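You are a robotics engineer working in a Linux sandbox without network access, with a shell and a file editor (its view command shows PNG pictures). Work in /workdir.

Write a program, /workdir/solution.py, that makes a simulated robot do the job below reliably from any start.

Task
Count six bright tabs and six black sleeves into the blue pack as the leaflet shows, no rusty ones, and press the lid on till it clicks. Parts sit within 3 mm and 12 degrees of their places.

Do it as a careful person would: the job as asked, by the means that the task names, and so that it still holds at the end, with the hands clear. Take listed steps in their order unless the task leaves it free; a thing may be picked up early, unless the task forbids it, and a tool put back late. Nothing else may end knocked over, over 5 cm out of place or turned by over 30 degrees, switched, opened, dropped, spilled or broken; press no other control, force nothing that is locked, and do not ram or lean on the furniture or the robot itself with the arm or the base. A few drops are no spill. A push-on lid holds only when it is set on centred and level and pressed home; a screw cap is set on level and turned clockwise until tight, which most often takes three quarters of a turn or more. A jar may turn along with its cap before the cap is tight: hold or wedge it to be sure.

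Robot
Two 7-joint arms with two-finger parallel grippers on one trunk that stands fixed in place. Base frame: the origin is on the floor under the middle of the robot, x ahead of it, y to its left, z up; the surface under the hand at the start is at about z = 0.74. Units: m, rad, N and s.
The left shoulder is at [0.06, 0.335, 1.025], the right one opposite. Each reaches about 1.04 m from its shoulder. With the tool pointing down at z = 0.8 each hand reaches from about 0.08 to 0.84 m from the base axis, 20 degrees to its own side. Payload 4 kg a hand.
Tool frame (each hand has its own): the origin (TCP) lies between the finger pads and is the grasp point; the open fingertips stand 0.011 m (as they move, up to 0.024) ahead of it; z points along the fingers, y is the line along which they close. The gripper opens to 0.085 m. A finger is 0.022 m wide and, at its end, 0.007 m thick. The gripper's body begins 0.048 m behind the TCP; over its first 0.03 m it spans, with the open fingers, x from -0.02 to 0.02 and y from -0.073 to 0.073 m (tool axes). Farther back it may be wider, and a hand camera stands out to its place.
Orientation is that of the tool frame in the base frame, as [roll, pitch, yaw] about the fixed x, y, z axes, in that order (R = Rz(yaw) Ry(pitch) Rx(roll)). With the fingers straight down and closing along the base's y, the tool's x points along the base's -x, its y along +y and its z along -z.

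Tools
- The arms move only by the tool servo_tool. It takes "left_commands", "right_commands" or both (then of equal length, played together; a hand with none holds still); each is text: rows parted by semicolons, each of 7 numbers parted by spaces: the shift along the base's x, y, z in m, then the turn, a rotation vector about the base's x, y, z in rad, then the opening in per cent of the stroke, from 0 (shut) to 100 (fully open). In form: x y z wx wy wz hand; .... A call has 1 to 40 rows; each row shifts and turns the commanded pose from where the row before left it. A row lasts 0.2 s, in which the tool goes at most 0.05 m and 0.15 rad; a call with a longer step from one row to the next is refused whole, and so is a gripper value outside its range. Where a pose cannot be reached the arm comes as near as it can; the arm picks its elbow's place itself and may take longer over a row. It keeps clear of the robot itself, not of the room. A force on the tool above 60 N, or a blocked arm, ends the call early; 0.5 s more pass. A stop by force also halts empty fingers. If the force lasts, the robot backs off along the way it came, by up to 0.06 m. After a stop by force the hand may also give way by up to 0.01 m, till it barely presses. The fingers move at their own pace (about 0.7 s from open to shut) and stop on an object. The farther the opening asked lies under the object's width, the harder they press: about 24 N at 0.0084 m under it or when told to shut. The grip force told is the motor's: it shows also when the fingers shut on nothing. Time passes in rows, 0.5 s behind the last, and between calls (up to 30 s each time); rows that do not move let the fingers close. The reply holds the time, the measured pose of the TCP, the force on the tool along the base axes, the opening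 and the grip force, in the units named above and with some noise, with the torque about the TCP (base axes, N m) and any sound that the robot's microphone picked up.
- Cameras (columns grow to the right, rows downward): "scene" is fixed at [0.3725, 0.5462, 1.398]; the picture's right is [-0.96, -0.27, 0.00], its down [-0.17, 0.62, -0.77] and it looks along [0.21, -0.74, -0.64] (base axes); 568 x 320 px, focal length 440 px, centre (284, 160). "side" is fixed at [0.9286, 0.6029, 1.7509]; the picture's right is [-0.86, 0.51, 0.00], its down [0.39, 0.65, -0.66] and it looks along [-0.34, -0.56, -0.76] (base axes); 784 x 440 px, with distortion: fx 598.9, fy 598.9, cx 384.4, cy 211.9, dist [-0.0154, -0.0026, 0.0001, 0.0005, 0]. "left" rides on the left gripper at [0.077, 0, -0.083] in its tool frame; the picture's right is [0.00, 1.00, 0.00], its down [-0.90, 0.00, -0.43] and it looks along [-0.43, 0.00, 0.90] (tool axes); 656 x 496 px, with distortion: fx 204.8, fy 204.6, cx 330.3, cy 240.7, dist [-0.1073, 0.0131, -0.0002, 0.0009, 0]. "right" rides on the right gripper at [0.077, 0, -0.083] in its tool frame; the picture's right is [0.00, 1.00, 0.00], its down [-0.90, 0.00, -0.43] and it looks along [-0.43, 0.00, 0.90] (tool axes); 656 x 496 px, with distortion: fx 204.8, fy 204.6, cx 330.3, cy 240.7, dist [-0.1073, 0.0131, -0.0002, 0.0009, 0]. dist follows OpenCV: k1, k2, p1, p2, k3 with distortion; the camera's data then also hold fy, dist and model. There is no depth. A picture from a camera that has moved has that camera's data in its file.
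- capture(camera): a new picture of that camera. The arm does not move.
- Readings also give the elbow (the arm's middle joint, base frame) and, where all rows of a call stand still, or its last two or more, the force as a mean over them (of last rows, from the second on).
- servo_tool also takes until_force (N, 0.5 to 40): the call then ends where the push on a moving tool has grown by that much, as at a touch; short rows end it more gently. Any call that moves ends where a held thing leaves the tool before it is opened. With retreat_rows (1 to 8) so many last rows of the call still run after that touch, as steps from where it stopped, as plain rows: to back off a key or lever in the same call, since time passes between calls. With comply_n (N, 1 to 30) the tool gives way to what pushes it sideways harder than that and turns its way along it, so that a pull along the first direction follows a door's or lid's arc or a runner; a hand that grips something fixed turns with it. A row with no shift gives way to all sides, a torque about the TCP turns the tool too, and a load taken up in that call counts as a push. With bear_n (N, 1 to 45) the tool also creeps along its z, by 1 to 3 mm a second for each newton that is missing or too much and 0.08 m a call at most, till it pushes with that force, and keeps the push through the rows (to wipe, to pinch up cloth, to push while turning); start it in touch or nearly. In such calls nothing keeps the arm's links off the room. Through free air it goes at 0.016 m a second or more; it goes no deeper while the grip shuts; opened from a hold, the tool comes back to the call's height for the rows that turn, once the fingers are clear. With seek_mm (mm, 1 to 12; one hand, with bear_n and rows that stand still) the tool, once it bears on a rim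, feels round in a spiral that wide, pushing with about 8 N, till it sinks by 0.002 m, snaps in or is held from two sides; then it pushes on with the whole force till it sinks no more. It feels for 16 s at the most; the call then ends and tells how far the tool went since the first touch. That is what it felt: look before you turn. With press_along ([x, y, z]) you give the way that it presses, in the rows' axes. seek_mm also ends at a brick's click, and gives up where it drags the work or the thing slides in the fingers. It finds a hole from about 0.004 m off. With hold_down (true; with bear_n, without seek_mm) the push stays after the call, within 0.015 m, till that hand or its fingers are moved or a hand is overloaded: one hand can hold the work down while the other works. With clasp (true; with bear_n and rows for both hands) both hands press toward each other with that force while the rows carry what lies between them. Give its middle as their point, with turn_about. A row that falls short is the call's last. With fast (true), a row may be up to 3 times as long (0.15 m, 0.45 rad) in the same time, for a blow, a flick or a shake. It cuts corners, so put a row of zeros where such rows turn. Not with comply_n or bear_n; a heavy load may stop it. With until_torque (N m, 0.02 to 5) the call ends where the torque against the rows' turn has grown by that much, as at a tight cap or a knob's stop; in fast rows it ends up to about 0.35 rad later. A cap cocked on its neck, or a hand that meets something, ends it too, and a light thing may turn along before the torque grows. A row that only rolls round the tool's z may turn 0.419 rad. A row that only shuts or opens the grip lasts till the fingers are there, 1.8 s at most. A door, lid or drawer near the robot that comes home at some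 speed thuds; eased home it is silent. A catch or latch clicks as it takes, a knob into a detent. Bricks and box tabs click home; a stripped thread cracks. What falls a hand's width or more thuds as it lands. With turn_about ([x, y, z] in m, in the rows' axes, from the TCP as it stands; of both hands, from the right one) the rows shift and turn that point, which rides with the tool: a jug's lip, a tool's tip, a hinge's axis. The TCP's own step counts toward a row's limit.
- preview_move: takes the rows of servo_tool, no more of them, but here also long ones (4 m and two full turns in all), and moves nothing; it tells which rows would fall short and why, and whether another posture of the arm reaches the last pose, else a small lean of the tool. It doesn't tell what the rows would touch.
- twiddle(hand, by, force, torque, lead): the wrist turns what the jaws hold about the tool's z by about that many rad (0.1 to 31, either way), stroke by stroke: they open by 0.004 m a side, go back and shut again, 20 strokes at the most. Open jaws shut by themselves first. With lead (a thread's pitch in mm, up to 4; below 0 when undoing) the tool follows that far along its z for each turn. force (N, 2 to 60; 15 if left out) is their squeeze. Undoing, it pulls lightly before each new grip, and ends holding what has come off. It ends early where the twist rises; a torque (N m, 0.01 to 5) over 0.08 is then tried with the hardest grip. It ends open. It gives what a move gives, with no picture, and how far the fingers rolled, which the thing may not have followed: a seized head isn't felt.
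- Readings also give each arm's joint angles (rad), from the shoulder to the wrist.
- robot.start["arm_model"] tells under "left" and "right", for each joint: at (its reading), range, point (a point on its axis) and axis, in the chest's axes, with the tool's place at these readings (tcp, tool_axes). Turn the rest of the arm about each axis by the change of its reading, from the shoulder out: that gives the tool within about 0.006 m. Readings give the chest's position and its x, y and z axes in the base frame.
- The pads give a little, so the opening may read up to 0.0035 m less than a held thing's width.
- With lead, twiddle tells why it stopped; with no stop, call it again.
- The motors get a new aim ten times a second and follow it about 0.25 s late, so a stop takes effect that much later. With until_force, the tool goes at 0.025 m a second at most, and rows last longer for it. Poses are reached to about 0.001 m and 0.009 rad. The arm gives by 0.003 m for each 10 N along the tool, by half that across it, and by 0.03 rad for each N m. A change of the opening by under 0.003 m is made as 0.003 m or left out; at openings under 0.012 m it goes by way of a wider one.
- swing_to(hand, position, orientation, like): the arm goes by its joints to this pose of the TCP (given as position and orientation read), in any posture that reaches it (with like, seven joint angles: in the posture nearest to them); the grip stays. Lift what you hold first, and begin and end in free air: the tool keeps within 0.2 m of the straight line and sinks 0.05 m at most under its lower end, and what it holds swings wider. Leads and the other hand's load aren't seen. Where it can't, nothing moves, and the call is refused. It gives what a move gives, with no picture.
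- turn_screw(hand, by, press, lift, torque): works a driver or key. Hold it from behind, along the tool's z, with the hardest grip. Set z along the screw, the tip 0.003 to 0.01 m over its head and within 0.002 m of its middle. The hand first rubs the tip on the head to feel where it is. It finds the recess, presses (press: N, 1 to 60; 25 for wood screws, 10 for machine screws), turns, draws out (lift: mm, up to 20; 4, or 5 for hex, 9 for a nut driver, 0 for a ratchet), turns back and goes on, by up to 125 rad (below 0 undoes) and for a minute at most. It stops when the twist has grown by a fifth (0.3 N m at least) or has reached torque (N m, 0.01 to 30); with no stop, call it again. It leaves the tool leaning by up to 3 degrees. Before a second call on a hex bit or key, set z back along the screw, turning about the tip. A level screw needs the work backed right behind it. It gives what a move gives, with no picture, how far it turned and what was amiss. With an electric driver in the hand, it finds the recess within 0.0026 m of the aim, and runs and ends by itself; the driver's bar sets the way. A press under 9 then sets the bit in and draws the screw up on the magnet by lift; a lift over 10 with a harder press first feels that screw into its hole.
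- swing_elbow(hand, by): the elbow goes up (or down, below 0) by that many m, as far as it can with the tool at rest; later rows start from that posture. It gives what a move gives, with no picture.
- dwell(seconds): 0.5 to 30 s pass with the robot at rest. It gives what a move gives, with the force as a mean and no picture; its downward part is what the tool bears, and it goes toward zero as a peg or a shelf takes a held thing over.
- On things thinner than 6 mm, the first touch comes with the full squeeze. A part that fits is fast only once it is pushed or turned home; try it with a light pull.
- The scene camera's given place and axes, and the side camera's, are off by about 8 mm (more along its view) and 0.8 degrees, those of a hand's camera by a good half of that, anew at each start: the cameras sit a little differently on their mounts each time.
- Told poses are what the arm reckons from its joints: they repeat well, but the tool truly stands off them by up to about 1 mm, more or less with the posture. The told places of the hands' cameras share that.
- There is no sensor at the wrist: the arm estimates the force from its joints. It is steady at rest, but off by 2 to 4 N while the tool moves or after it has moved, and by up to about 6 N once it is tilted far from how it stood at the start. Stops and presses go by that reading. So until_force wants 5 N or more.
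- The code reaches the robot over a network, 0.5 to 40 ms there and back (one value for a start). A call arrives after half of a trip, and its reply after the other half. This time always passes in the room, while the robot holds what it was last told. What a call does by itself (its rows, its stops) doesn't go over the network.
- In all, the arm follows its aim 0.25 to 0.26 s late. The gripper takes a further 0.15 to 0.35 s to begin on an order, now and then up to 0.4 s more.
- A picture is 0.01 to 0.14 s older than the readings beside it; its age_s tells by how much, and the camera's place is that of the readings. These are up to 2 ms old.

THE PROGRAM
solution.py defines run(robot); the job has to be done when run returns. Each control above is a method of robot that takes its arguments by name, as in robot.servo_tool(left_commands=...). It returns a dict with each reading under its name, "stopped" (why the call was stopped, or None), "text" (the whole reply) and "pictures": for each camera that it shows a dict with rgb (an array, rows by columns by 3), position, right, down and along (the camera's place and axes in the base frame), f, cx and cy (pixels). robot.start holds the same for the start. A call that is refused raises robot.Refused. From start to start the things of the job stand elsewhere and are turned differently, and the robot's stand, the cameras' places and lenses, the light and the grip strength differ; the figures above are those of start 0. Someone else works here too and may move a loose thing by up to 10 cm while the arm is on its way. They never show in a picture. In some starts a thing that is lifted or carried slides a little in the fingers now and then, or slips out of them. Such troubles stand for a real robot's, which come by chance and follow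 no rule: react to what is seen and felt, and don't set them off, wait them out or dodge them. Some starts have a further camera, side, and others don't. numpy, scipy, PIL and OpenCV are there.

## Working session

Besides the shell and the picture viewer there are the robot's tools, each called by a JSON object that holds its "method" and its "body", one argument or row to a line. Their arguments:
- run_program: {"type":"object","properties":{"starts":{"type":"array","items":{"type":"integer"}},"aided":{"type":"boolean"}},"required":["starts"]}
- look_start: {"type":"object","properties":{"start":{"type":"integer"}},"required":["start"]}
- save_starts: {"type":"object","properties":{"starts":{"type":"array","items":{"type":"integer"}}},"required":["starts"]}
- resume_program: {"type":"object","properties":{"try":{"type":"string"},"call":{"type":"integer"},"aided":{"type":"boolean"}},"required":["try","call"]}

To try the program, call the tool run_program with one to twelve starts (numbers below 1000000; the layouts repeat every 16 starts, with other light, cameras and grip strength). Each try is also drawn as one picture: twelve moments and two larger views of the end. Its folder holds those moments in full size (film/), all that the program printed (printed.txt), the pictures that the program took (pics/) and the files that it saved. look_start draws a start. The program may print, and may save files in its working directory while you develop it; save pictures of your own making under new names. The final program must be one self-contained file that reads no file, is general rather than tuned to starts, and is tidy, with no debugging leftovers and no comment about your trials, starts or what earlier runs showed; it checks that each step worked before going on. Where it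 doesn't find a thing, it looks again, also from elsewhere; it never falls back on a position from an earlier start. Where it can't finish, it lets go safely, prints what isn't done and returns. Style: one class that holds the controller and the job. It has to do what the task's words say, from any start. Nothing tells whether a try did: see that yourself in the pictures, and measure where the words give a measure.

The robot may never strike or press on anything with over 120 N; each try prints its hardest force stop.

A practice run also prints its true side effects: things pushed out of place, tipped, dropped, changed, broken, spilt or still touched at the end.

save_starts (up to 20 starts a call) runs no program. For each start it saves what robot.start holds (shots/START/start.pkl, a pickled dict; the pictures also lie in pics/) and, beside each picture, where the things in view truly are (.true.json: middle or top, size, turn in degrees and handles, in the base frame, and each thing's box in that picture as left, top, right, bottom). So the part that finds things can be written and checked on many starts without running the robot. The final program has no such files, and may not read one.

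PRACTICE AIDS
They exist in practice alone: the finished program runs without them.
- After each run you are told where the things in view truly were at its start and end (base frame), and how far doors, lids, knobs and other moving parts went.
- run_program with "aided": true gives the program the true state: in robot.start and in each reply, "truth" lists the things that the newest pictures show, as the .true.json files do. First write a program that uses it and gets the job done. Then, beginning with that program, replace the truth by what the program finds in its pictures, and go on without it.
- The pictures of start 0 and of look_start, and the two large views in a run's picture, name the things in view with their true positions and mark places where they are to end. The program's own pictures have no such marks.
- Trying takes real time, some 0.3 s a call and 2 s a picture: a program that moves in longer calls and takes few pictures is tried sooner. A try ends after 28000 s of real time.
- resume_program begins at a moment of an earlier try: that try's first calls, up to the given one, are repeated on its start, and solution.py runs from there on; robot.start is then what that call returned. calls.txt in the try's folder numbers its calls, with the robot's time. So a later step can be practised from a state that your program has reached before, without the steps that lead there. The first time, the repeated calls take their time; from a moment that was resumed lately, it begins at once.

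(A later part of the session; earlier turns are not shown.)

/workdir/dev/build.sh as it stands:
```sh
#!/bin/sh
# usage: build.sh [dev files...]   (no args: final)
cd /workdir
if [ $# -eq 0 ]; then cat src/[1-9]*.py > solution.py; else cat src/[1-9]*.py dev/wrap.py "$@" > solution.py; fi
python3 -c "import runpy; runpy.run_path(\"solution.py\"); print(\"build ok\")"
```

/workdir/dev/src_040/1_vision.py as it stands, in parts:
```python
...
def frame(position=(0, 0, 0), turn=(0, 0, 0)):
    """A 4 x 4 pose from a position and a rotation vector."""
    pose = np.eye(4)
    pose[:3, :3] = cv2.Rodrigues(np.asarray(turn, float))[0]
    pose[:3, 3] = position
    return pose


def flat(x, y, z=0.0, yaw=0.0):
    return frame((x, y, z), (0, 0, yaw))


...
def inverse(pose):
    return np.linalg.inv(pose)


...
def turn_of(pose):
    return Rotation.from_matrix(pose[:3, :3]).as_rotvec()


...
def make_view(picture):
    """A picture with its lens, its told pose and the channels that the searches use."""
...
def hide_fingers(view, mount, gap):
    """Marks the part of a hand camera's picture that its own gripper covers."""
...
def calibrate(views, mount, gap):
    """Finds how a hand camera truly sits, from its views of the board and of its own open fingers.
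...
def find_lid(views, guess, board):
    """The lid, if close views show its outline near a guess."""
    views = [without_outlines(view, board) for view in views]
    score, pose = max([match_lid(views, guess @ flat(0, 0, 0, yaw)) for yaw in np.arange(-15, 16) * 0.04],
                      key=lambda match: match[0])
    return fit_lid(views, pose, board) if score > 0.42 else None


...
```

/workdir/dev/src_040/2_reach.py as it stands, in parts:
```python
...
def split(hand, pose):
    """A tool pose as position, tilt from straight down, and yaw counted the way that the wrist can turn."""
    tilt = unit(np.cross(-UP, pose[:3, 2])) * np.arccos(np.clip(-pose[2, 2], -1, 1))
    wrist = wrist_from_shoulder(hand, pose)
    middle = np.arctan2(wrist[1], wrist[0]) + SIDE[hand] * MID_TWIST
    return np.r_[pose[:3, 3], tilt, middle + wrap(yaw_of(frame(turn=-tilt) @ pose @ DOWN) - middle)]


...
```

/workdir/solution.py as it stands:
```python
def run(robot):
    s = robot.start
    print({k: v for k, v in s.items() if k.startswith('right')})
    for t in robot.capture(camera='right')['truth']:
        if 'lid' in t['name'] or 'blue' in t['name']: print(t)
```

```bash
cd /workdir && sed -n '214,252p;425,511p' src/1_vision.py; cat runs/051_start123/pics/409_right.json | head -c 700
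```

```text
def fit(views, model, guess, spread, reaches=(4, 2, 1.5), outline=0, channel="grey", sharp=25.0):
    """Fits a model to the edges in some views; gives its parameters and the share of edges that agree.

    The model maps parameters to edge points or, with outline (a number of points), to the vertices of a
    dark convex body. The parameters are expected within about spread of the guess.
    """
    guess, spread = np.array(guess, float), np.array(spread, float)
    values, agreement = guess.copy(), 0.0
    for reach in reaches:
        matches = []
        for view in views:
            shape = model(values)
            weights = silhouette(view, shape, outline) if outline else None
            edges = weights @ shape if outline else shape
            if len(edges):
                found, normal, contrast = find_edges(view, getattr(view, channel), edges, reach)
                matches.append((view, weights, found, normal, contrast))
        strength = np.concatenate([np.minimum(match[4] / sharp, 1) for match in matches] + [[]])
        seen = ~np.isnan(strength)
        if seen.sum() < 2 * len(values):
            return values, 0.0

        def misses(trial):
            body = model(trial)
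            return np.concatenate([
                np.sum((project(view, weights[:, 0] @ body if outline else body[:, 0]) - found) * normal, axis=1)
                for view, weights, found, normal, _ in matches])[seen]

        miss = misses(values)
        slope = np.stack([(misses(values + 1e-3 * step) - miss) / 1e-3 for step in np.diag(spread)], axis=1)
        change = np.zeros(len(values))
        for _ in range(6):
            weight = strength[seen] ** 2 / (1 + ((miss + slope @ change) / (0.4 * reach)) ** 2) ** 2 / 0.25
            change = -np.linalg.solve(slope.T * weight @ slope + np.eye(len(values)),
                                      slope.T @ (weight * miss) + (values - guess) / spread)
        values = values + change * spread
        agreement = np.mean(strength[seen] * (np.abs(miss + slope @ change) < 0.6 * reach))
    return values, agreement

            depth[np.all(np.abs(apply(inverse(sleeve.pose), points[:, :, 0])) < SLEEVE_HALF + 0.004, axis=-1)] = 0
    return sorted(sleeves, key=lambda found: -found.share)


def without_outlines(view, board):
    """The view less the outlines of the board, the racks and the pack, which could pass for the lid's."""
    rims = [((0, 0), BOARD_Z, BOARD_HALF), ((0, 0), TABLE_Z, BOARD_HALF), ((0, 0), TABLE_Z, (WALL_U + 0.005, 0.42))]
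    for centre, half, top in [((0, PACK_V), np.add(DECK_HALF, margin), 0.755) for margin in (0, 0.004, 0.012)] + [
            (rack, RACK_HALF, RACK_Z) for rack in RACKS]:
        rims += [(centre, BOARD_Z, half), (centre, top, half)]
    free = view.free.copy()
    for centre, z, half in rims:
        for pixel in project(view, apply(board, rectangle(centre, z, half, (300, 300))[:, 0])):
            cv2.circle(free, (round(pixel[0]), round(pixel[1])), 4, 0, -1)
    return SimpleNamespace(**{**vars(view), "free": free})


def match_lid(views, pose):
    """Shifts a pose till both the lid's sides and its ends are best seen; gives a score and the new pose."""
    shifts = grid((-0.036, 0.037), (-0.036, 0.037), 0.0015).reshape(-1, 3)
    total, count = np.zeros((len(shifts), 2)), np.full((len(shifts), 2), 3.0 * len(views))
    for view in views:
        edges = silhouette(view, apply(pose, LID_OUTLINE), 70) @ apply(pose, LID_OUTLINE)
        if len(edges):
            normal, pixels = edge_pixels(view, edges)[2], project(view, edges[:, 0] + shifts[:, None])
            contrast = sample(view.redness, pixels - 3 * normal) - sample(view.redness, pixels + 4 * normal)
            on_side = np.abs(unit(edges[:, 1] - edges[:, 0]) @ pose[:3, 0]) > 0.7
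            visible, groups = in_sight(view, pixels), np.float32([on_side, ~on_side]).T
            total += (np.clip(contrast / 0.025, -1, 1) * visible) @ groups
            count += visible @ groups
    scores = np.min(total / count, axis=1)
    return scores.max(), frame(shifts[np.argmax(scores)]) @ pose


def fit_lid(views, pose, board):
    """Fits the outline of the resting lid, inside which the picture is greener, starting from a pose."""
    local = inverse(board) @ pose
    under_rim = floor_height(apply(local, rectangle((0, 0), 0, LID_HALF[:2], (12, 4))[:, 0]))
    level = under_rim.max() == floor_height(local[:3, 3]) <= BOARD_Z
    start = flat(*pose[:2, 3], (under_rim.max() if level else under_rim.mean()) + LID_HALF[2], yaw_of(pose))
    spread = [0.003, 0.003, *((0.0003, 0.001, 0.001) if level else (0.003, 0.08, 0.03)), 0.04]
    p, share = fit(views, lambda p: apply(start @ frame(p[:3], p[3:]), LID_OUTLINE), np.zeros(6), spread,
                   (4, 3, 2, 2), outline=140, channel="redness", sharp=0.016)
    return SimpleNamespace(pose=start @ frame(p[:3], p[3:]), half=LID_HALF, share=share, level=level)


def guess_lid(views, board):
    """Up to three rough poses for the clear lid, from the green tint that it gives to what lies under it."""
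    step = 0.004
    plan = grid((-0.54, WALL_U), (-0.38, 0.28), step)
    plan[..., 2] = floor_height(plan)
    points = apply(board, plan)
    wood = (plan[..., 2] == BOARD_Z) & ~within(plan, (0, PACK_V), DECK_HALF, 0.013)
    table = (plan[..., 2] == TABLE_Z) & ((plan[..., 1] < LEAFLET_V + 0.01) | (np.abs(plan[..., 0]) > 0.3))
    total, count = np.zeros(plan.shape[:2], np.float32), np.zeros(plan.shape[:2], np.float32)
    for view in views:
        pixels = project(view, points)
        redness, visible = sample(cv2.blur(view.redness, (3, 3)), pixels), in_sight(view, pixels)
        weight = unit(view.pose[:3, 3] - points)[..., 2] ** 4
        for ground, full_tint in ((wood, 0.08), (table, 0.035)):
            ground = cv2.erode(ground.astype(np.uint8), np.ones((3, 3), np.uint8)).astype(bool) & visible
            if ground.sum() > 200:
                total += ground * weight * np.clip((np.median(redness[ground]) - redness) / full_tint, -0.5, 1.5)
                count += ground * weight
    tint = total / (count + 0.05)
    patch = grid((-0.1, 0.101), (-0.1, 0.101), step)
    yaws, scores, guesses = np.arange(24) * np.pi / 24, [], []
    for yaw in yaws:
        local = apply(flat(0, 0, 0, -yaw), patch)
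        inside = within(local, (0, 0), LID_HALF[:2], 0.002)
        rim = within(local, (0, 0), LID_HALF[:2], 0.02) & ~inside
        scores.append(cv2.filter2D(tint, -1, np.float32(inside / inside.sum() - 0.8 * rim / rim.sum())))
    score = np.max(scores, axis=0)
    while len(guesses) < 3 and score.max() > 0.25:
        peak = np.unravel_index(np.argmax(score), score.shape)
        guesses.append(board @ flat(*(plan[peak] + UP * LID_HALF[2]), yaws[np.argmax(scores, axis=0)[peak]]))
        score[within(plan, plan[peak][:2], (0.07, 0.07))] = 0
    return guesses


def find_lid(views, guess, board):
    """The lid, if close views show its outline near a guess."""
    views = [without_outlines(view, board) for view in views]
    score, pose = max([match_lid(views, guess @ flat(0, 0, 0, yaw)) for yaw in np.arange(-15, 16) * 0.04],
                      key=lambda match: match[0])
    return fit_lid(views, pose, board) if score > 0.42 else None

{"position": [0.7844, -0.2736, 0.8742], "right": [0.453, -0.8915, 0.0006], "down": [-0.7145, -0.3626, 0.5983], "along": [-0.5332, -0.2714, -0.8013], "f": 204.8, "cx": 330.3, "cy": 240.7, "fy": 204.6, "dist": [-0.1073, 0.0131, -0.0002, 0.0009, 0], "model": "radial", "age_s": 0.031}
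```

```bash
cd /workdir && python3 -c "
import cv2,numpy as np
cv2.imwrite('dev/a.png',np.hstack([cv2.imread(f'runs/051_start123/pics/{n}_right.png') for n in (407,409)]))"
```

```text
(no output)
```

View /workdir/dev/a.png

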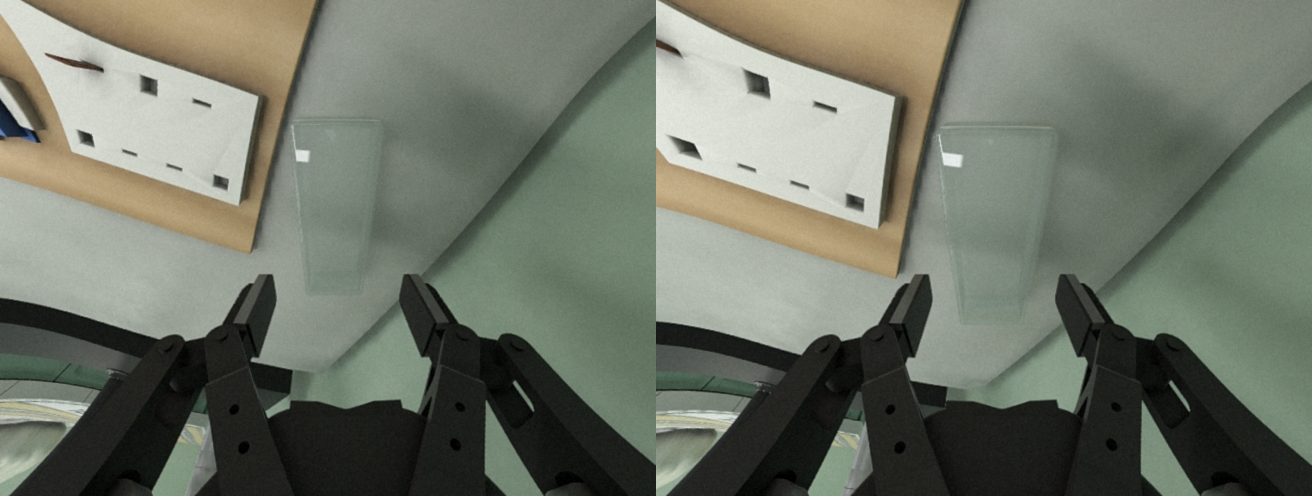

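```bash
cd /workdir && cat > dev/t73.py <<'E'
import json, glob, sys, pickle
for f in ('1_vision','2_reach','3_job'): exec(open(f'/workdir/src/{f}.py').read())
np.set_printoptions(precision=1, suppress=True, linewidth=200)
def load(run):
    s = pickle.load(open(f'shots/{run.split("start")[1]}/start.pkl','rb'))
    tool = frame(s['right_position'], Rotation.from_euler('xyz', s['right_orientation']).as_rotvec())
    mount = inverse(tool) @ make_view(s['pictures']['right']).told
    views = {}
    for f in sorted(glob.glob(f'runs/{run}/pics/*_right.json'))[1:]:
        p = json.load(open(f)); p['rgb'] = cv2.imread(f[:-4]+'png')[..., ::-1].copy()
        v = make_view(p); v.mount = mount; views[int(f.split('/')[-1][:3])] = v
    cor, board = calibrate(list(views.values())[:8], mount, .085)
    for v in views.values(): v.pose = v.told @ cor; hide_fingers(v, mount @ cor, .072)
    return views, board
if __name__ == '__main__':
    views, board = load(sys.argv[1]); print(list(views))
    truth = flat(.701, -.316, .756, np.radians(-153))
    for d in ((0,0,0),(.001,0,0.01),(0,.001,-.01),(0,0,.02)):
        lid = find_lid([views[int(n)] for n in sys.argv[2:]], truth @ flat(d[0], d[1], 0, d[2]), board)
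        e = inverse(truth) @ lid.pose
        print(e[:3,3]*1000, np.degrees(turn_of(e)), lid.share, lid.level)
E
ls shots
```

```text
0
1
10
11
12
13
14
15
2
3
4
5
6
7
8
9
```

{"method": "save_starts", "body": {
  "starts": [107,123]
}}

```text
shots/107: start.pkl, pics/000_scene.true.json, pics/000_right.true.json, pics/000_left.true.json, pics/000_side.true.json
shots/123: start.pkl, pics/000_scene.true.json, pics/000_right.true.json, pics/000_left.true.json, pics/000_side.true.json
```

```bash
cd /workdir && python3 dev/t73.py 051_start123 407 409
```

```text
[33, 36, 39, 43, 45, 47, 50, 54, 60, 64, 68, 76, 84, 86, 97, 117, 120, 127, 152, 267, 269, 279, 287, 290, 292, 300, 310, 314, 327, 329, 336, 343, 403, 407, 409, 524, 527, 530, 533, 535, 537, 539, 543, 545, 558, 561, 563]
[-0.5  0.7  0.3] [0.  0.  0.1] 0.5322006114839036 True
[2.5 0.7 0.5] [-0.  0.  0.] 0.5498386527039877 True
[2.5 0.7 0.5] [-0.  0.  0.] 0.5339676444054631 True
[-0.5  1.   0.3] [ 0.   0.  -0.2] 0.5015358331100065 True
```

{"method": "resume_program", "body": {
  "try": "051_start123",
  "call": 366,
  "aided": true
}}

```text
start 123: the program ran to its end; ended at 574 s after 1 calls; force stops 0; side effects: cp lid is still touched; picture: runs/054_start123/film.png
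truly, at the start (base frame, m): bright steel tab middle [0.654, 0.254, 0.764], turned -85.0 degrees; black plastic sleeve middle [0.593, 0.233, 0.759], turned 65.0 degrees; black plastic sleeve middle [0.576, 0.156, 0.745], turned 98.0 degrees; bright steel tab middle [0.709, 0.205, 0.764], turned -85.0 degrees; black plastic sleeve middle [0.611, 0.326, 0.75], turned -107.0 degrees; black plastic sleeve middle [0.595, -0.111, 0.75], turned 66.0 degrees; bright steel tab middle [0.689, -0.15, 0.764], turned -85.0 degrees; bright steel tab middle [0.692, -0.186, 0.764], turned -85.0 degrees; black plastic sleeve middle [0.658, -0.094, 0.759], turned 73.0 degrees; black plastic sleeve middle [0.851, -0.152, 0.75], turned 115.0 degrees; clear pack lid middle [0.701, -0.316, 0.756], turned -153.0 degrees; rusty reject tab middle [0.66, 0.182, 0.764], turned -85.0 degrees; blue pack middle [0.68, 0.016, 0.755], turned -85.0 degrees; counting work board middle [0.71, 0.019, 0.75], turned -85.0 degrees
truly, at the end (base frame, m): black plastic sleeve middle [0.667, 0.028, 0.762], turned 93.0 degrees; black plastic sleeve middle [0.663, 0.074, 0.762], turned -85.0 degrees; black plastic sleeve middle [0.665, 0.051, 0.762], turned -86.0 degrees; black plastic sleeve middle [0.668, 0.004, 0.762], turned 92.0 degrees; bright steel tab middle [0.697, -0.017, 0.765], turned -85.0 degrees; bright steel tab middle [0.696, 0.006, 0.765], turned -86.0 degrees; black plastic sleeve middle [0.67, -0.02, 0.762], turned 94.0 degrees; black plastic sleeve middle [0.673, -0.043, 0.762], turned 94.0 degrees; clear pack lid middle [0.701, -0.316, 0.756], turned -153.0 degrees; blue pack middle [0.68, 0.017, 0.755], turned -85.0 degrees; counting work board middle [0.71, 0.019, 0.75],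 turned -85.0 degrees; counted pack leaflet middle [0.972, 0.006, 0.873], turned -82.0 degrees
{'right_position': [0.7031, -0.3163, 0.7755], 'right_orientation': [-3.138, 0.197, 0.48], 'right_force': [-0.9, -1.6, 3.4], 'right_mean force': [-0.87, -1.43, 2.74], 'right_moment': [0.32, 0.02, 0.1], 'right_finger_gap': 0.054, 'right_grasp_force': 18.9, 'right_joint angles': [0.166, 1.239, 0.414, 0.63, -0.302, 1.491, 0.545], 'right_elbow': [0.454, -0.2699, 1.1591], "right joints allow a turn about the tool's z of": [3.665, -2.618]}
{'name': 'clear pack lid', 'centre': [0.701, -0.316, 0.756], 'size': [0.155, 0.057, 0.032], 'yaw': -153.0, 'tilt': 0, 'foot_top_z': [0.74, 0.772]}
{'name': 'blue pack', 'centre': [0.68, 0.017, 0.755], 'size': [0.155, 0.057, 0.013], 'yaw': -85.0, 'tilt': 0, 'foot_top_z': [0.749, 0.762]}
```

```bash
cd /workdir && cat > solution.py <<'E'
def run(robot):
    def show(s):
        T = robot.capture(camera='right')['truth']
        print(s['right_position'], s['right_orientation'], s['right_force'], s['right_finger_gap'], s['right_grasp_force'], s['stopped'], [(t['centre'], t['yaw'], t['tilt'], t['foot_top_z']) for t in T if 'lid' in t['name'] or 'blue' in t['name']])
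    show(robot.start)
    for dz in (-.005, -.005, -.003, -.002, -.002, -.002, -.002, -.002, -.002):
        show(robot.servo_tool(right_commands=f'0 0 {dz} 0 0 0 57.647;0 0 0 0 0 0 57.647', until_force=8))
E
```

```text
(no output)
```

{"method": "resume_program", "body": {
  "try": "051_start123",
  "call": 370,
  "aided": true
}}

```text
start 123: the program ran to its end; ended at 590 s after 19 calls; force stops 0; side effects: cp lid is still touched; picture: runs/055_start123/film.png
truly, at the start (base frame, m): bright steel tab middle [0.654, 0.254, 0.764], turned -85.0 degrees; black plastic sleeve middle [0.593, 0.233, 0.759], turned 65.0 degrees; black plastic sleeve middle [0.576, 0.156, 0.745], turned 98.0 degrees; bright steel tab middle [0.709, 0.205, 0.764], turned -85.0 degrees; black plastic sleeve middle [0.611, 0.326, 0.75], turned -107.0 degrees; black plastic sleeve middle [0.595, -0.111, 0.75], turned 66.0 degrees; bright steel tab middle [0.689, -0.15, 0.764], turned -85.0 degrees; bright steel tab middle [0.692, -0.186, 0.764], turned -85.0 degrees; black plastic sleeve middle [0.658, -0.094, 0.759], turned 73.0 degrees; black plastic sleeve middle [0.851, -0.152, 0.75], turned 115.0 degrees; clear pack lid middle [0.701, -0.316, 0.756], turned -153.0 degrees; rusty reject tab middle [0.66, 0.182, 0.764], turned -85.0 degrees; blue pack middle [0.68, 0.016, 0.755], turned -85.0 degrees; counting work board middle [0.71, 0.019, 0.75], turned -85.0 degrees
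truly, at the end (base frame, m): bright steel tab middle [0.694, 0.03, 0.765], turned -85.0 degrees; black plastic sleeve middle [0.667, 0.028, 0.762], turned 93.0 degrees; bright steel tab middle [0.692, 0.052, 0.765], turned -86.0 degrees; black plastic sleeve middle [0.663, 0.074, 0.762], turned -85.0 degrees; bright steel tab middle [0.689, 0.076, 0.765], turned -85.0 degrees; black plastic sleeve middle [0.665, 0.051, 0.762], turned -86.0 degrees; black plastic sleeve middle [0.668, 0.004, 0.762], turned 92.0 degrees; bright steel tab middle [0.697, -0.017, 0.765], turned -85.0 degrees; bright steel tab middle [0.696, 0.006, 0.765], turned -86.0 degrees; black plastic sleeve middle [0.67, -0.02, 0.762], turned 94.0 degrees; black plastic sleeve middle [0.672, -0.043, 0.762], turned 94.0 degrees; bright steel tab middle [0.699, -0.041, 0.765], turned -85.0 degrees; clear pack lid middle [0.682, 0.014, 0.777], turned 94.0 degrees; blue pack middle [0.68, 0.017, 0.755], turned -85.0 degrees; counting work board middle [0.71, 0.019, 0.75], turned -85.0 degrees; rusty reject tab middle [0.66, 0.182, 0.764], turned -85.0 degrees
[0.6822, 0.0115, 0.8163] [3.138, 0.206, -1.496] [-1.6, -1.6, -0.1] 0.0573 30.8 None [([0.681, 0.014, 0.797], 94.0, 1, [0.781, 0.814]), ([0.68, 0.017, 0.755], -85.0, 0, [0.749, 0.762])]
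[0.6824, 0.0116, 0.8108] [3.138, 0.206, -1.496] [-0.5, -1.5, 1.4] 0.0573 30.9 None [([0.682, 0.014, 0.792], 94.0, 1, [0.775, 0.809]), ([0.68, 0.017, 0.755], -85.0, 0, [0.749, 0.762])]
[0.6826, 0.0115, 0.8054] [3.138, 0.206, -1.496] [0.4, -1.1, 0.6] 0.0573 30.9 None [([0.682, 0.014, 0.787], 94.0, 1, [0.77, 0.804]), ([0.68, 0.017, 0.755], -85.0, 0, [0.749, 0.762])]
[0.6827, 0.0116, 0.8023] [3.138, 0.206, -1.496] [0.3, -1.1, 1.4] 0.0573 30.7 None [([0.682, 0.014, 0.784], 94.0, 1, [0.767, 0.801]), ([0.68, 0.017, 0.755], -85.0, 0, [0.749, 0.762])]
[0.6827, 0.0116, 0.8005] [3.138, 0.206, -1.496] [0.0, -1.0, 1.5] 0.0573 30.6 None [([0.682, 0.014, 0.782], 94.0, 1, [0.765, 0.799]), ([0.68, 0.017, 0.755], -85.0, 0, [0.749, 0.762])]
[0.6826, 0.0115, 0.7982] [3.138, 0.206, -1.496] [0.1, -1.1, 2.0] 0.0573 30.8 None [([0.682, 0.014, 0.779], 94.0, 1, [0.763, 0.796]), ([0.68, 0.017, 0.755], -85.0, 0, [0.749, 0.762])]
[0.6829, 0.0113, 0.7971] [3.138, 0.206, -1.496] [-0.1, -0.8, 1.9] 0.0573 31.0 None [([0.682, 0.014, 0.778], 94.0, 1, [0.761, 0.795]), ([0.68, 0.017, 0.755], -85.0, 0, [0.749, 0.762])]
[0.6831, 0.0116, 0.7962] [3.138, 0.208, -1.496] [0.6, -0.7, 4.5] 0.0573 31.1 None [([0.682, 0.014, 0.777], 94.0, 1, [0.76, 0.795]), ([0.68, 0.017, 0.755], -85.0, 0, [0.749, 0.762])]
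[0.6832, 0.0117, 0.7961] [3.136, 0.21, -1.494] [-0.1, -1.3, 6.5] 0.0573 30.5 None [([0.682, 0.014, 0.777], 94.0, 1, [0.76, 0.795]), ([0.68, 0.017, 0.755], -85.0, 0, [0.749, 0.762])]
[0.6831, 0.0116, 0.796] [3.138, 0.212, -1.496] [0.4, -1.2, 8.7] 0.0573 31.2 None [([0.682, 0.014, 0.777], 94.0, 1, [0.76, 0.795]), ([0.68, 0.017, 0.755], -85.0, 0, [0.749, 0.762])]
```

```bash
cd /workdir && cat > solution.py <<'E'
def run(robot):
    def show(s):
        T = robot.capture(camera='right')['truth']
        print(s['right_position'], s['right_force'], s['right_finger_gap'], s['right_grasp_force'], bool(s['stopped']), [(t['centre'], t['yaw'], t['tilt'], t['foot_top_z']) for t in T if 'lid' in t['name'] or 'blue' in t['name']])
    R = lambda x, y, z, n=1: ';'.join([f'{x} {y} {z} 0 0 0 57.647'] * n + ['0 0 0 0 0 0 57.647'])
    show(robot.servo_tool(right_commands=R(-.0003, 0, -.005, 2)))
    for dy in (-.0015, .003, .0015):
        show(robot.servo_tool(right_commands=R(0, 0, -.00148, 9), until_force=6))
        show(robot.servo_tool(right_commands=R(0, 0, .004, 2)))
        show(robot.servo_tool(right_commands=R(0, dy, 0, 1)))
E
```

```text
(no output)
```

{"method": "resume_program", "body": {
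  "try": "051_start123",
  "call": 370,
  "aided": true
}}

```text
start 123: the program ran to its end; ended at 596 s after 20 calls; force stops 0; side effects: cp lid is still touched; picture: runs/056_start123/film.png
truly, at the start (base frame, m): bright steel tab middle [0.654, 0.254, 0.764], turned -85.0 degrees; black plastic sleeve middle [0.593, 0.233, 0.759], turned 65.0 degrees; black plastic sleeve middle [0.576, 0.156, 0.745], turned 98.0 degrees; bright steel tab middle [0.709, 0.205, 0.764], turned -85.0 degrees; black plastic sleeve middle [0.611, 0.326, 0.75], turned -107.0 degrees; black plastic sleeve middle [0.595, -0.111, 0.75], turned 66.0 degrees; bright steel tab middle [0.689, -0.15, 0.764], turned -85.0 degrees; bright steel tab middle [0.692, -0.186, 0.764], turned -85.0 degrees; black plastic sleeve middle [0.658, -0.094, 0.759], turned 73.0 degrees; black plastic sleeve middle [0.851, -0.152, 0.75], turned 115.0 degrees; clear pack lid middle [0.701, -0.316, 0.756], turned -153.0 degrees; rusty reject tab middle [0.66, 0.182, 0.764], turned -85.0 degrees; blue pack middle [0.68, 0.016, 0.755], turned -85.0 degrees; counting work board middle [0.71, 0.019, 0.75], turned -85.0 degrees
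truly, at the end (base frame, m): bright steel tab middle [0.694, 0.03, 0.765], turned -86.0 degrees; black plastic sleeve middle [0.667, 0.028, 0.762], turned 93.0 degrees; bright steel tab middle [0.692, 0.052, 0.765], turned -86.0 degrees; black plastic sleeve middle [0.663, 0.074, 0.762], turned -86.0 degrees; bright steel tab middle [0.69, 0.076, 0.765], turned -86.0 degrees; black plastic sleeve middle [0.665, 0.051, 0.762], turned -86.0 degrees; black plastic sleeve middle [0.668, 0.004, 0.762], turned 92.0 degrees; bright steel tab middle [0.697, -0.017, 0.765], turned -86.0 degrees; bright steel tab middle [0.695, 0.006, 0.765], turned -86.0 degrees; black plastic sleeve middle [0.67, -0.02, 0.762], turned 93.0 degrees; black plastic sleeve middle [0.672, -0.043, 0.762], turned 94.0 degrees; bright steel tab middle [0.699, -0.041, 0.765], turned -85.0 degrees; clear pack lid middle [0.681, 0.017, 0.779], turned 94.0 degrees; blue pack middle [0.68, 0.017, 0.755], turned -86.0 degrees; counting work board middle [0.71, 0.019, 0.75], turned -85.0 degrees; rusty reject tab middle [0.66, 0.182, 0.764], turned -85.0 degrees
[0.6816, 0.012, 0.8053] [-0.2, -1.9, 1.6] 0.0573 31.3 False [([0.681, 0.014, 0.787], 94.0, 1, [0.77, 0.804]), ([0.68, 0.017, 0.755], -85.0, 0, [0.749, 0.762])]
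[0.6825, 0.0123, 0.7954] [-0.9, -2.4, 5.6] 0.0573 30.8 False [([0.682, 0.015, 0.777], 94.0, 1, [0.759, 0.794]), ([0.681, 0.017, 0.755], -85.0, 0, [0.749, 0.762])]
[0.6815, 0.0113, 0.8001] [-0.9, -1.7, 0.5] 0.0573 30.7 False [([0.681, 0.014, 0.781], 94.0, 1, [0.765, 0.798]), ([0.68, 0.017, 0.755], -86.0, 0, [0.749, 0.762])]
[0.6822, 0.0106, 0.7999] [-1.2, -1.3, 0.3] 0.0573 30.6 False [([0.681, 0.013, 0.781], 94.0, 1, [0.764, 0.798]), ([0.68, 0.017, 0.755], -86.0, 0, [0.749, 0.762])]
[0.6815, 0.0106, 0.7962] [-0.7, -1.7, 2.7] 0.0573 31.2 True [([0.681, 0.013, 0.777], 94.0, 1, [0.76, 0.794]), ([0.68, 0.017, 0.755], -86.0, 0, [0.749, 0.762])]
[0.6815, 0.01, 0.8034] [-0.7, -1.7, 0.5] 0.0573 30.6 False [([0.681, 0.012, 0.785], 94.0, 1, [0.768, 0.802]), ([0.68, 0.017, 0.755], -86.0, 0, [0.749, 0.762])]
[0.6819, 0.0131, 0.8033] [-0.6, -2.4, 0.8] 0.0573 30.4 False [([0.681, 0.015, 0.785], 94.0, 1, [0.768, 0.802]), ([0.68, 0.017, 0.755], -86.0, 0, [0.749, 0.762])]
[0.6819, 0.0138, 0.7915] [-1.4, -2.3, 4.4] 0.0573 31.0 False [([0.681, 0.016, 0.773], 94.0, 1, [0.756, 0.79]), ([0.68, 0.017, 0.755], -86.0, 0, [0.749, 0.762])]
[0.6817, 0.0133, 0.7977] [-1.4, -2.0, 1.7] 0.0573 31.0 False [([0.681, 0.016, 0.779], 94.0, 1, [0.762, 0.796]), ([0.68, 0.017, 0.755], -86.0, 0, [0.749, 0.762])]
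[0.6819, 0.0148, 0.7974] [-1.5, -2.2, 1.8] 0.0573 30.8 False [([0.681, 0.017, 0.779], 94.0, 1, [0.762, 0.795]), ([0.68, 0.017, 0.755], -86.0, 0, [0.749, 0.762])]
```

```bash
cd /workdir && cat > solution.py <<'E'
def run(robot):
    def show(s):
        T = robot.capture(camera='right')['truth']
        print(s['right_position'], s['right_force'], s['right_finger_gap'], s['right_grasp_force'], s['stopped'], [(t['centre'], t['yaw'], t['tilt'], t['foot_top_z']) for t in T if 'lid' in t['name'] or 'blue' in t['name']])
    R = lambda x, y, z, n=1: ';'.join([f'{x} {y} {z} 0 0 0 57.647'] * n + ['0 0 0 0 0 0 57.647'])
    show(robot.start)
    show(robot.servo_tool(right_commands=R(0, 0, .004, 2)))
E
```

```text
(no output)
```

{"method": "resume_program", "body": {
  "try": "051_start123",
  "call": 372,
  "aided": true
}}

```text
start 123: the program ran to its end; ended at 586 s after 3 calls; force stops 0; side effects: cp lid is still touched; picture: runs/057_start123/film.png
truly, at the start (base frame, m): bright steel tab middle [0.654, 0.254, 0.764], turned -85.0 degrees; black plastic sleeve middle [0.593, 0.233, 0.759], turned 65.0 degrees; black plastic sleeve middle [0.576, 0.156, 0.745], turned 98.0 degrees; bright steel tab middle [0.709, 0.205, 0.764], turned -85.0 degrees; black plastic sleeve middle [0.611, 0.326, 0.75], turned -107.0 degrees; black plastic sleeve middle [0.595, -0.111, 0.75], turned 66.0 degrees; bright steel tab middle [0.689, -0.15, 0.764], turned -85.0 degrees; bright steel tab middle [0.692, -0.186, 0.764], turned -85.0 degrees; black plastic sleeve middle [0.658, -0.094, 0.759], turned 73.0 degrees; black plastic sleeve middle [0.851, -0.152, 0.75], turned 115.0 degrees; clear pack lid middle [0.701, -0.316, 0.756], turned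 -153.0 degrees; rusty reject tab middle [0.66, 0.182, 0.764], turned -85.0 degrees; blue pack middle [0.68, 0.016, 0.755], turned -85.0 degrees; counting work board middle [0.71, 0.019, 0.75], turned -85.0 degrees
truly, at the end (base frame, m): bright steel tab middle [0.694, 0.03, 0.765], turned -85.0 degrees; black plastic sleeve middle [0.667, 0.028, 0.762], turned 93.0 degrees; bright steel tab middle [0.692, 0.053, 0.765], turned -86.0 degrees; black plastic sleeve middle [0.663, 0.074, 0.762], turned -85.0 degrees; bright steel tab middle [0.69, 0.076, 0.765], turned -85.0 degrees; black plastic sleeve middle [0.665, 0.051, 0.762], turned -86.0 degrees; black plastic sleeve middle [0.668, 0.004, 0.762], turned 92.0 degrees; bright steel tab middle [0.697, -0.017, 0.765], turned -86.0 degrees; bright steel tab middle [0.696, 0.006, 0.765], turned -86.0 degrees; black plastic sleeve middle [0.67, -0.02, 0.762], turned 94.0 degrees; black plastic sleeve middle [0.673, -0.043, 0.762], turned 94.0 degrees; bright steel tab middle [0.699, -0.04, 0.765], turned -85.0 degrees; clear pack lid middle [0.681, 0.014, 0.785], turned 94.0 degrees; blue pack middle [0.68, 0.017, 0.755], turned -85.0 degrees; counting work board middle [0.71, 0.019, 0.75], turned -85.0 degrees; rusty reject tab middle [0.66, 0.182, 0.764], turned -85.0 degrees
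[0.682, 0.0123, 0.7962] [-1.2, -1.8, 2.0] 0.0573 30.8 stopped in row 10 (right hand): the force on the tool changed by as much as was asked; the commanded pose now lies on the row's line, as far along as the tool got [([0.681, 0.015, 0.777], 94.0, 1, [0.761, 0.794]), ([0.68, 0.017, 0.755], -85.0, 0, [0.749, 0.762])]
[0.6819, 0.0122, 0.8042] [-0.9, -1.7, 0.9] 0.0573 30.9 None [([0.681, 0.014, 0.785], 94.0, 1, [0.769, 0.802]), ([0.68, 0.017, 0.755], -85.0, 0, [0.749, 0.762])]
```

```bash
cd /workdir && cat > dev/t74.py <<'E'
import re, glob, numpy as np, collections
H = collections.defaultdict(list)
for f in sorted(glob.glob('runs/*/log.txt')):
    if int(f[5:8]) < 18: continue
    cur = None
    for l in open(f):
        if l.startswith('> insert'):
            s = float(re.search(r' s([\d.]+)\)', l)[1]); cur = []; kind = None
        elif cur is not None:
            if 'until_force' in l:
                g = float(re.search(r'gap (\S+)', l)[1]); kind = 'lid' if g > .03 else 'sleeve' if g > .004 else 'tab'; st = 'FORCE' in l
            elif l.startswith('= left'): cur.append(l.split()[2] + '*' * st)
            elif l[0] in '>!=':
                if cur:
                    H[kind].append(float(cur[-1].strip('*')))
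                    if len(cur) > 1: print(f[5:-8], kind, *cur, l[:40].strip() if l[0] == '!' else '')
                cur = None
for k, v in H.items(): print(k, len(v), np.histogram(v, np.arange(-4, 9))[0])
E
python3 dev/t74.py
```

```text
020_start49 tab 7.8* -0.3 
020_start50 sleeve 8.8* 0.1 
020_start50 sleeve 8.1* -0.5* 
020_start56 tab 7.5* -0.4 
020_start56 tab 8.5* -0.3 
020_start61 tab 7.6* 7.3* 9.3* 9.1* -0.7 
020_start61 sleeve 8.3* -0.0* 
020_start62 tab 9.1* 8.2* 9.0* 10.1* -0.2* 
020_start63 tab 9.0* 0.8* 
020_start63 tab 9.8* 0.8* 
020_start63 sleeve 8.8* 9.9* 0.0* 
020_start64 tab 9.6* 0.4* 
020_start64 sleeve 8.6* 8.0* -0.5 
021_start5 tab 9.2* 0.4* 
024_start2 sleeve 7.9* -0.6* 
024_start2 sleeve 9.3* 9.4* 9.3* -0.8 
024_start2 tab 9.4* 0.4* 
025_start66 lid 5.7* 5.7 8.9* 9.5* 9.8* 5.6 8.8* 9.4* 9.7* 6.0 9.4* 9.6* 8.9* 5.1 
025_start67 sleeve 8.3* 7.7* 9.4* 8.4* -0.7 
025_start69 sleeve 8.0* 8.2* 8.1* 9.2* -0.6 
025_start70 tab 8.6* -0.0* 
025_start71 sleeve 8.1* 0.3 
025_start72 sleeve 8.8* -0.0 
025_start73 tab 8.6* 0.1* 
025_start73 tab 7.3* -0.4 
025_start73 lid 9.7* 8.7* 8.7* 8.7* 8.5* 8.6* 8.7* 8.7* 8.8* 8.8* 8.8* 8.8* 8.8* 9.2* 8.8* 8.7* 8.6* !! step a part doesn't go into its place
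025_start73 lid 13.7* 12.6* 12.6* 12.7* 12.5* 12.7* 12.7* 12.8* 12.6* 12.7* 12.6* 12.6* 12.6* 12.9* 12.6* 12.5* 12.5* !! step a part doesn't go into its place
025_start73 lid 14.3* 14.5* 14.5* 14.3* 14.5* 14.6* 14.6* 14.6* 14.5* 14.6* 14.5* 14.4* 14.5* 14.6* 14.4* 14.5* 14.3* !! step a part doesn't go into its place
025_start73 lid 9.3* 7.9* 7.9* 8.1* 7.8* 8.1* 8.0* 8.0* 7.8* 8.1* 7.8* 7.7* 8.1* 7.8* 8.0* 8.3* 8.1* !! step a part doesn't go into its place
025_start73 lid 11.5* 9.5* 9.3* 9.5* 9.2* 9.2* 9.1* 9.4* 9.2* 9.3* 9.2* 9.3* 9.1* 9.2* 9.3* 9.2* 9.1* !! step a part doesn't go into its place
025_start73 lid 11.7* 11.4* 11.3* 11.4* 11.1* 11.2* 11.4* 11.3* 11.4* 11.3* 11.3* 11.1* 11.2* 11.3* 11.2* 11.3* 11.1* !! step a part doesn't go into its place
025_start73 lid 13.4* 13.4* 13.7* 13.7* 13.7* 13.8* 13.3* 13.8* 13.6* 13.7* 13.5* 13.3* 13.9* 13.6* 13.6* 13.7* 13.3* !! step a part doesn't go into its place
025_start73 lid 9.7* 9.3* 9.2* 9.4* 9.2* 9.1* 9.3* 9.2* 8.9* 9.4* 9.1* 9.1* 9.3* 15.4* 15.5* 15.5* 15.4* !! step a part doesn't go into its place
025_start73 lid 13.9* 14.0* 13.9* 14.0* 13.9* 13.8* 13.9* 14.0* 13.7* 13.9* 13.9* 13.7* 13.7* 13.8* 13.7* 13.9* 13.8* !! step a part doesn't go into its place
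025_start73 lid 13.7* 14.0* 13.8* 13.7* 13.8* 13.8* 13.7* 14.0* 13.8* 13.8* 13.6* 13.7* 13.9* 13.8* 13.8* 13.9* 13.9* !! step a part doesn't go into its place
025_start73 lid 13.1* 11.7* 11.5* 11.6* 11.4* 11.5* 11.6* 11.5* 11.5* 11.6* 11.5* 11.7* 11.6* 11.7* 11.5* 11.4* 11.7* !! step a part doesn't go into its place
026_start11 sleeve 9.3* 9.6* -0.5 
026_start2 tab 20.2* 8.2* 10.0* 10.4* 0.2* 
026_start5 sleeve 12.0* 1.9* 
026_start5 tab 8.4* -0.1* 
026_start9 tab 8.3* 10.2* -0.1 
027_start0 sleeve 7.5* 7.8* 9.3* 8.6* -0.8 
027_start4 tab 8.5* 0.6 
027_start6 tab 10.3* 2.0* 
030_start11 sleeve 7.1* 8.7* -1.2 
030_start13 tab 8.7* 0.7 
030_start14 tab 11.1* 11.2* 1.0* 
030_start2 sleeve 8.3* -0.1 
030_start3 lid 13.0* 12.6* 12.6* 12.5* 12.7* 12.7* 12.5* 12.4* 12.8* 12.7* 12.6* 12.7* 12.7* 12.7* 12.6* 12.6* 12.6* !! step a part doesn't go into its place
030_start8 tab 8.9* 9.1* 8.7* 9.7* -0.2 
030_start8 sleeve 8.1* -0.6 
034_start79 sleeve 11.5* 11.8* 1.6* 
034_start81 tab 9.4* 8.7* 10.4* 9.4* 0.2* 
034_start82 sleeve 11.2* 10.3* 11.0* 11.1* 0.9* 
040_start85 tab 7.4* -0.4 
040_start85 tab 8.4* -0.1* 
040_start86 sleeve 8.3* 9.5* 8.1* 8.0* -0.7 
040_start86 sleeve 6.9* -1.5 
040_start86 tab 8.0* -0.2* 
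040_start86 tab 8.3* 8.4* 10.0* 9.0* 10.0* 9.9* 10.1* 9.9* 9.9* 9.2* 9.9* 9.9* 10.0* 10.0* 10.0* 9.9* 10.0* !! step a part doesn't go into its place
040_start86 tab 8.2* -0.6 
040_start88 sleeve 9.0* 9.0* 0.3* 
041_start91 tab 9.0* 10.4* 0.3* 
041_start91 sleeve 9.3* 0.2 
041_start92 tab 8.3* 0.6* 
041_start92 sleeve 8.7* 8.1* 10.1* 9.9* -0.3* 
041_start92 sleeve 10.0* 9.8* 11.2* 9.9* 9.5* 11.0* 11.1* 11.1* 9.2* 11.0* 11.1* 0.9* 
041_start94 tab 9.1* 0.4* 
041_start95 tab 9.3* 8.8* 9.5* 10.8* 0.6* 
041_start95 tab 8.9* 8.7* 9.2* 9.6* 0.2* 
041_start95 sleeve 8.9* 0.1 
041_start96 lid 15.5* 10.8* 4.0 
041_start97 sleeve 8.8* -0.1* 
041_start98 tab 8.3* 0.1* 
041_start98 tab 8.9* 0.1 
041_start98 sleeve 8.9* 0.6* 
043_start104 tab 9.5* 0.6* 
043_start106 sleeve 7.7* 9.6* -0.6* 
050_start115 tab 8.7* 10.6* 0.3 
050_start116 tab 8.2* -0.0* 
050_start116 sleeve 9.2* 0.1 
050_start118 sleeve 9.9* -0.3* 
050_start119 sleeve 9.0* 9.3* 9.4* 9.7* 0.6 
050_start119 sleeve 7.8* -0.6 
tab 550 [  0   0   2 153 334  54   5   0   1   0   0   0]
sleeve 402 [  0   0   9 205 173  14   1   0   0   0   0   0]
lid 71 [ 0  0  0  0  4  2 16 12 22  3  0  0]
```

```bash
cd /workdir && sh dev/build.sh && cmp solution.py runs/051_start132/solution.py && echo "identical to the version tried on 121-132"; grep -n "open(\|truth\|pickle\|LOG\|imwrite" solution.py; grep -n "^class \|^def run\|^import\|^from" solution.py; wc -l solution.py
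```

```text
build ok
identical to the version tried on 121-132
2:from copy import deepcopy
3:from itertools import product, takewhile
4:from types import SimpleNamespace
6:import cv2
7:import numpy as np
8:from scipy.optimize import least_squares
9:from scipy.spatial.transform import Rotation
862:class Packer:
1625:def run(robot):
1626 solution.py
```

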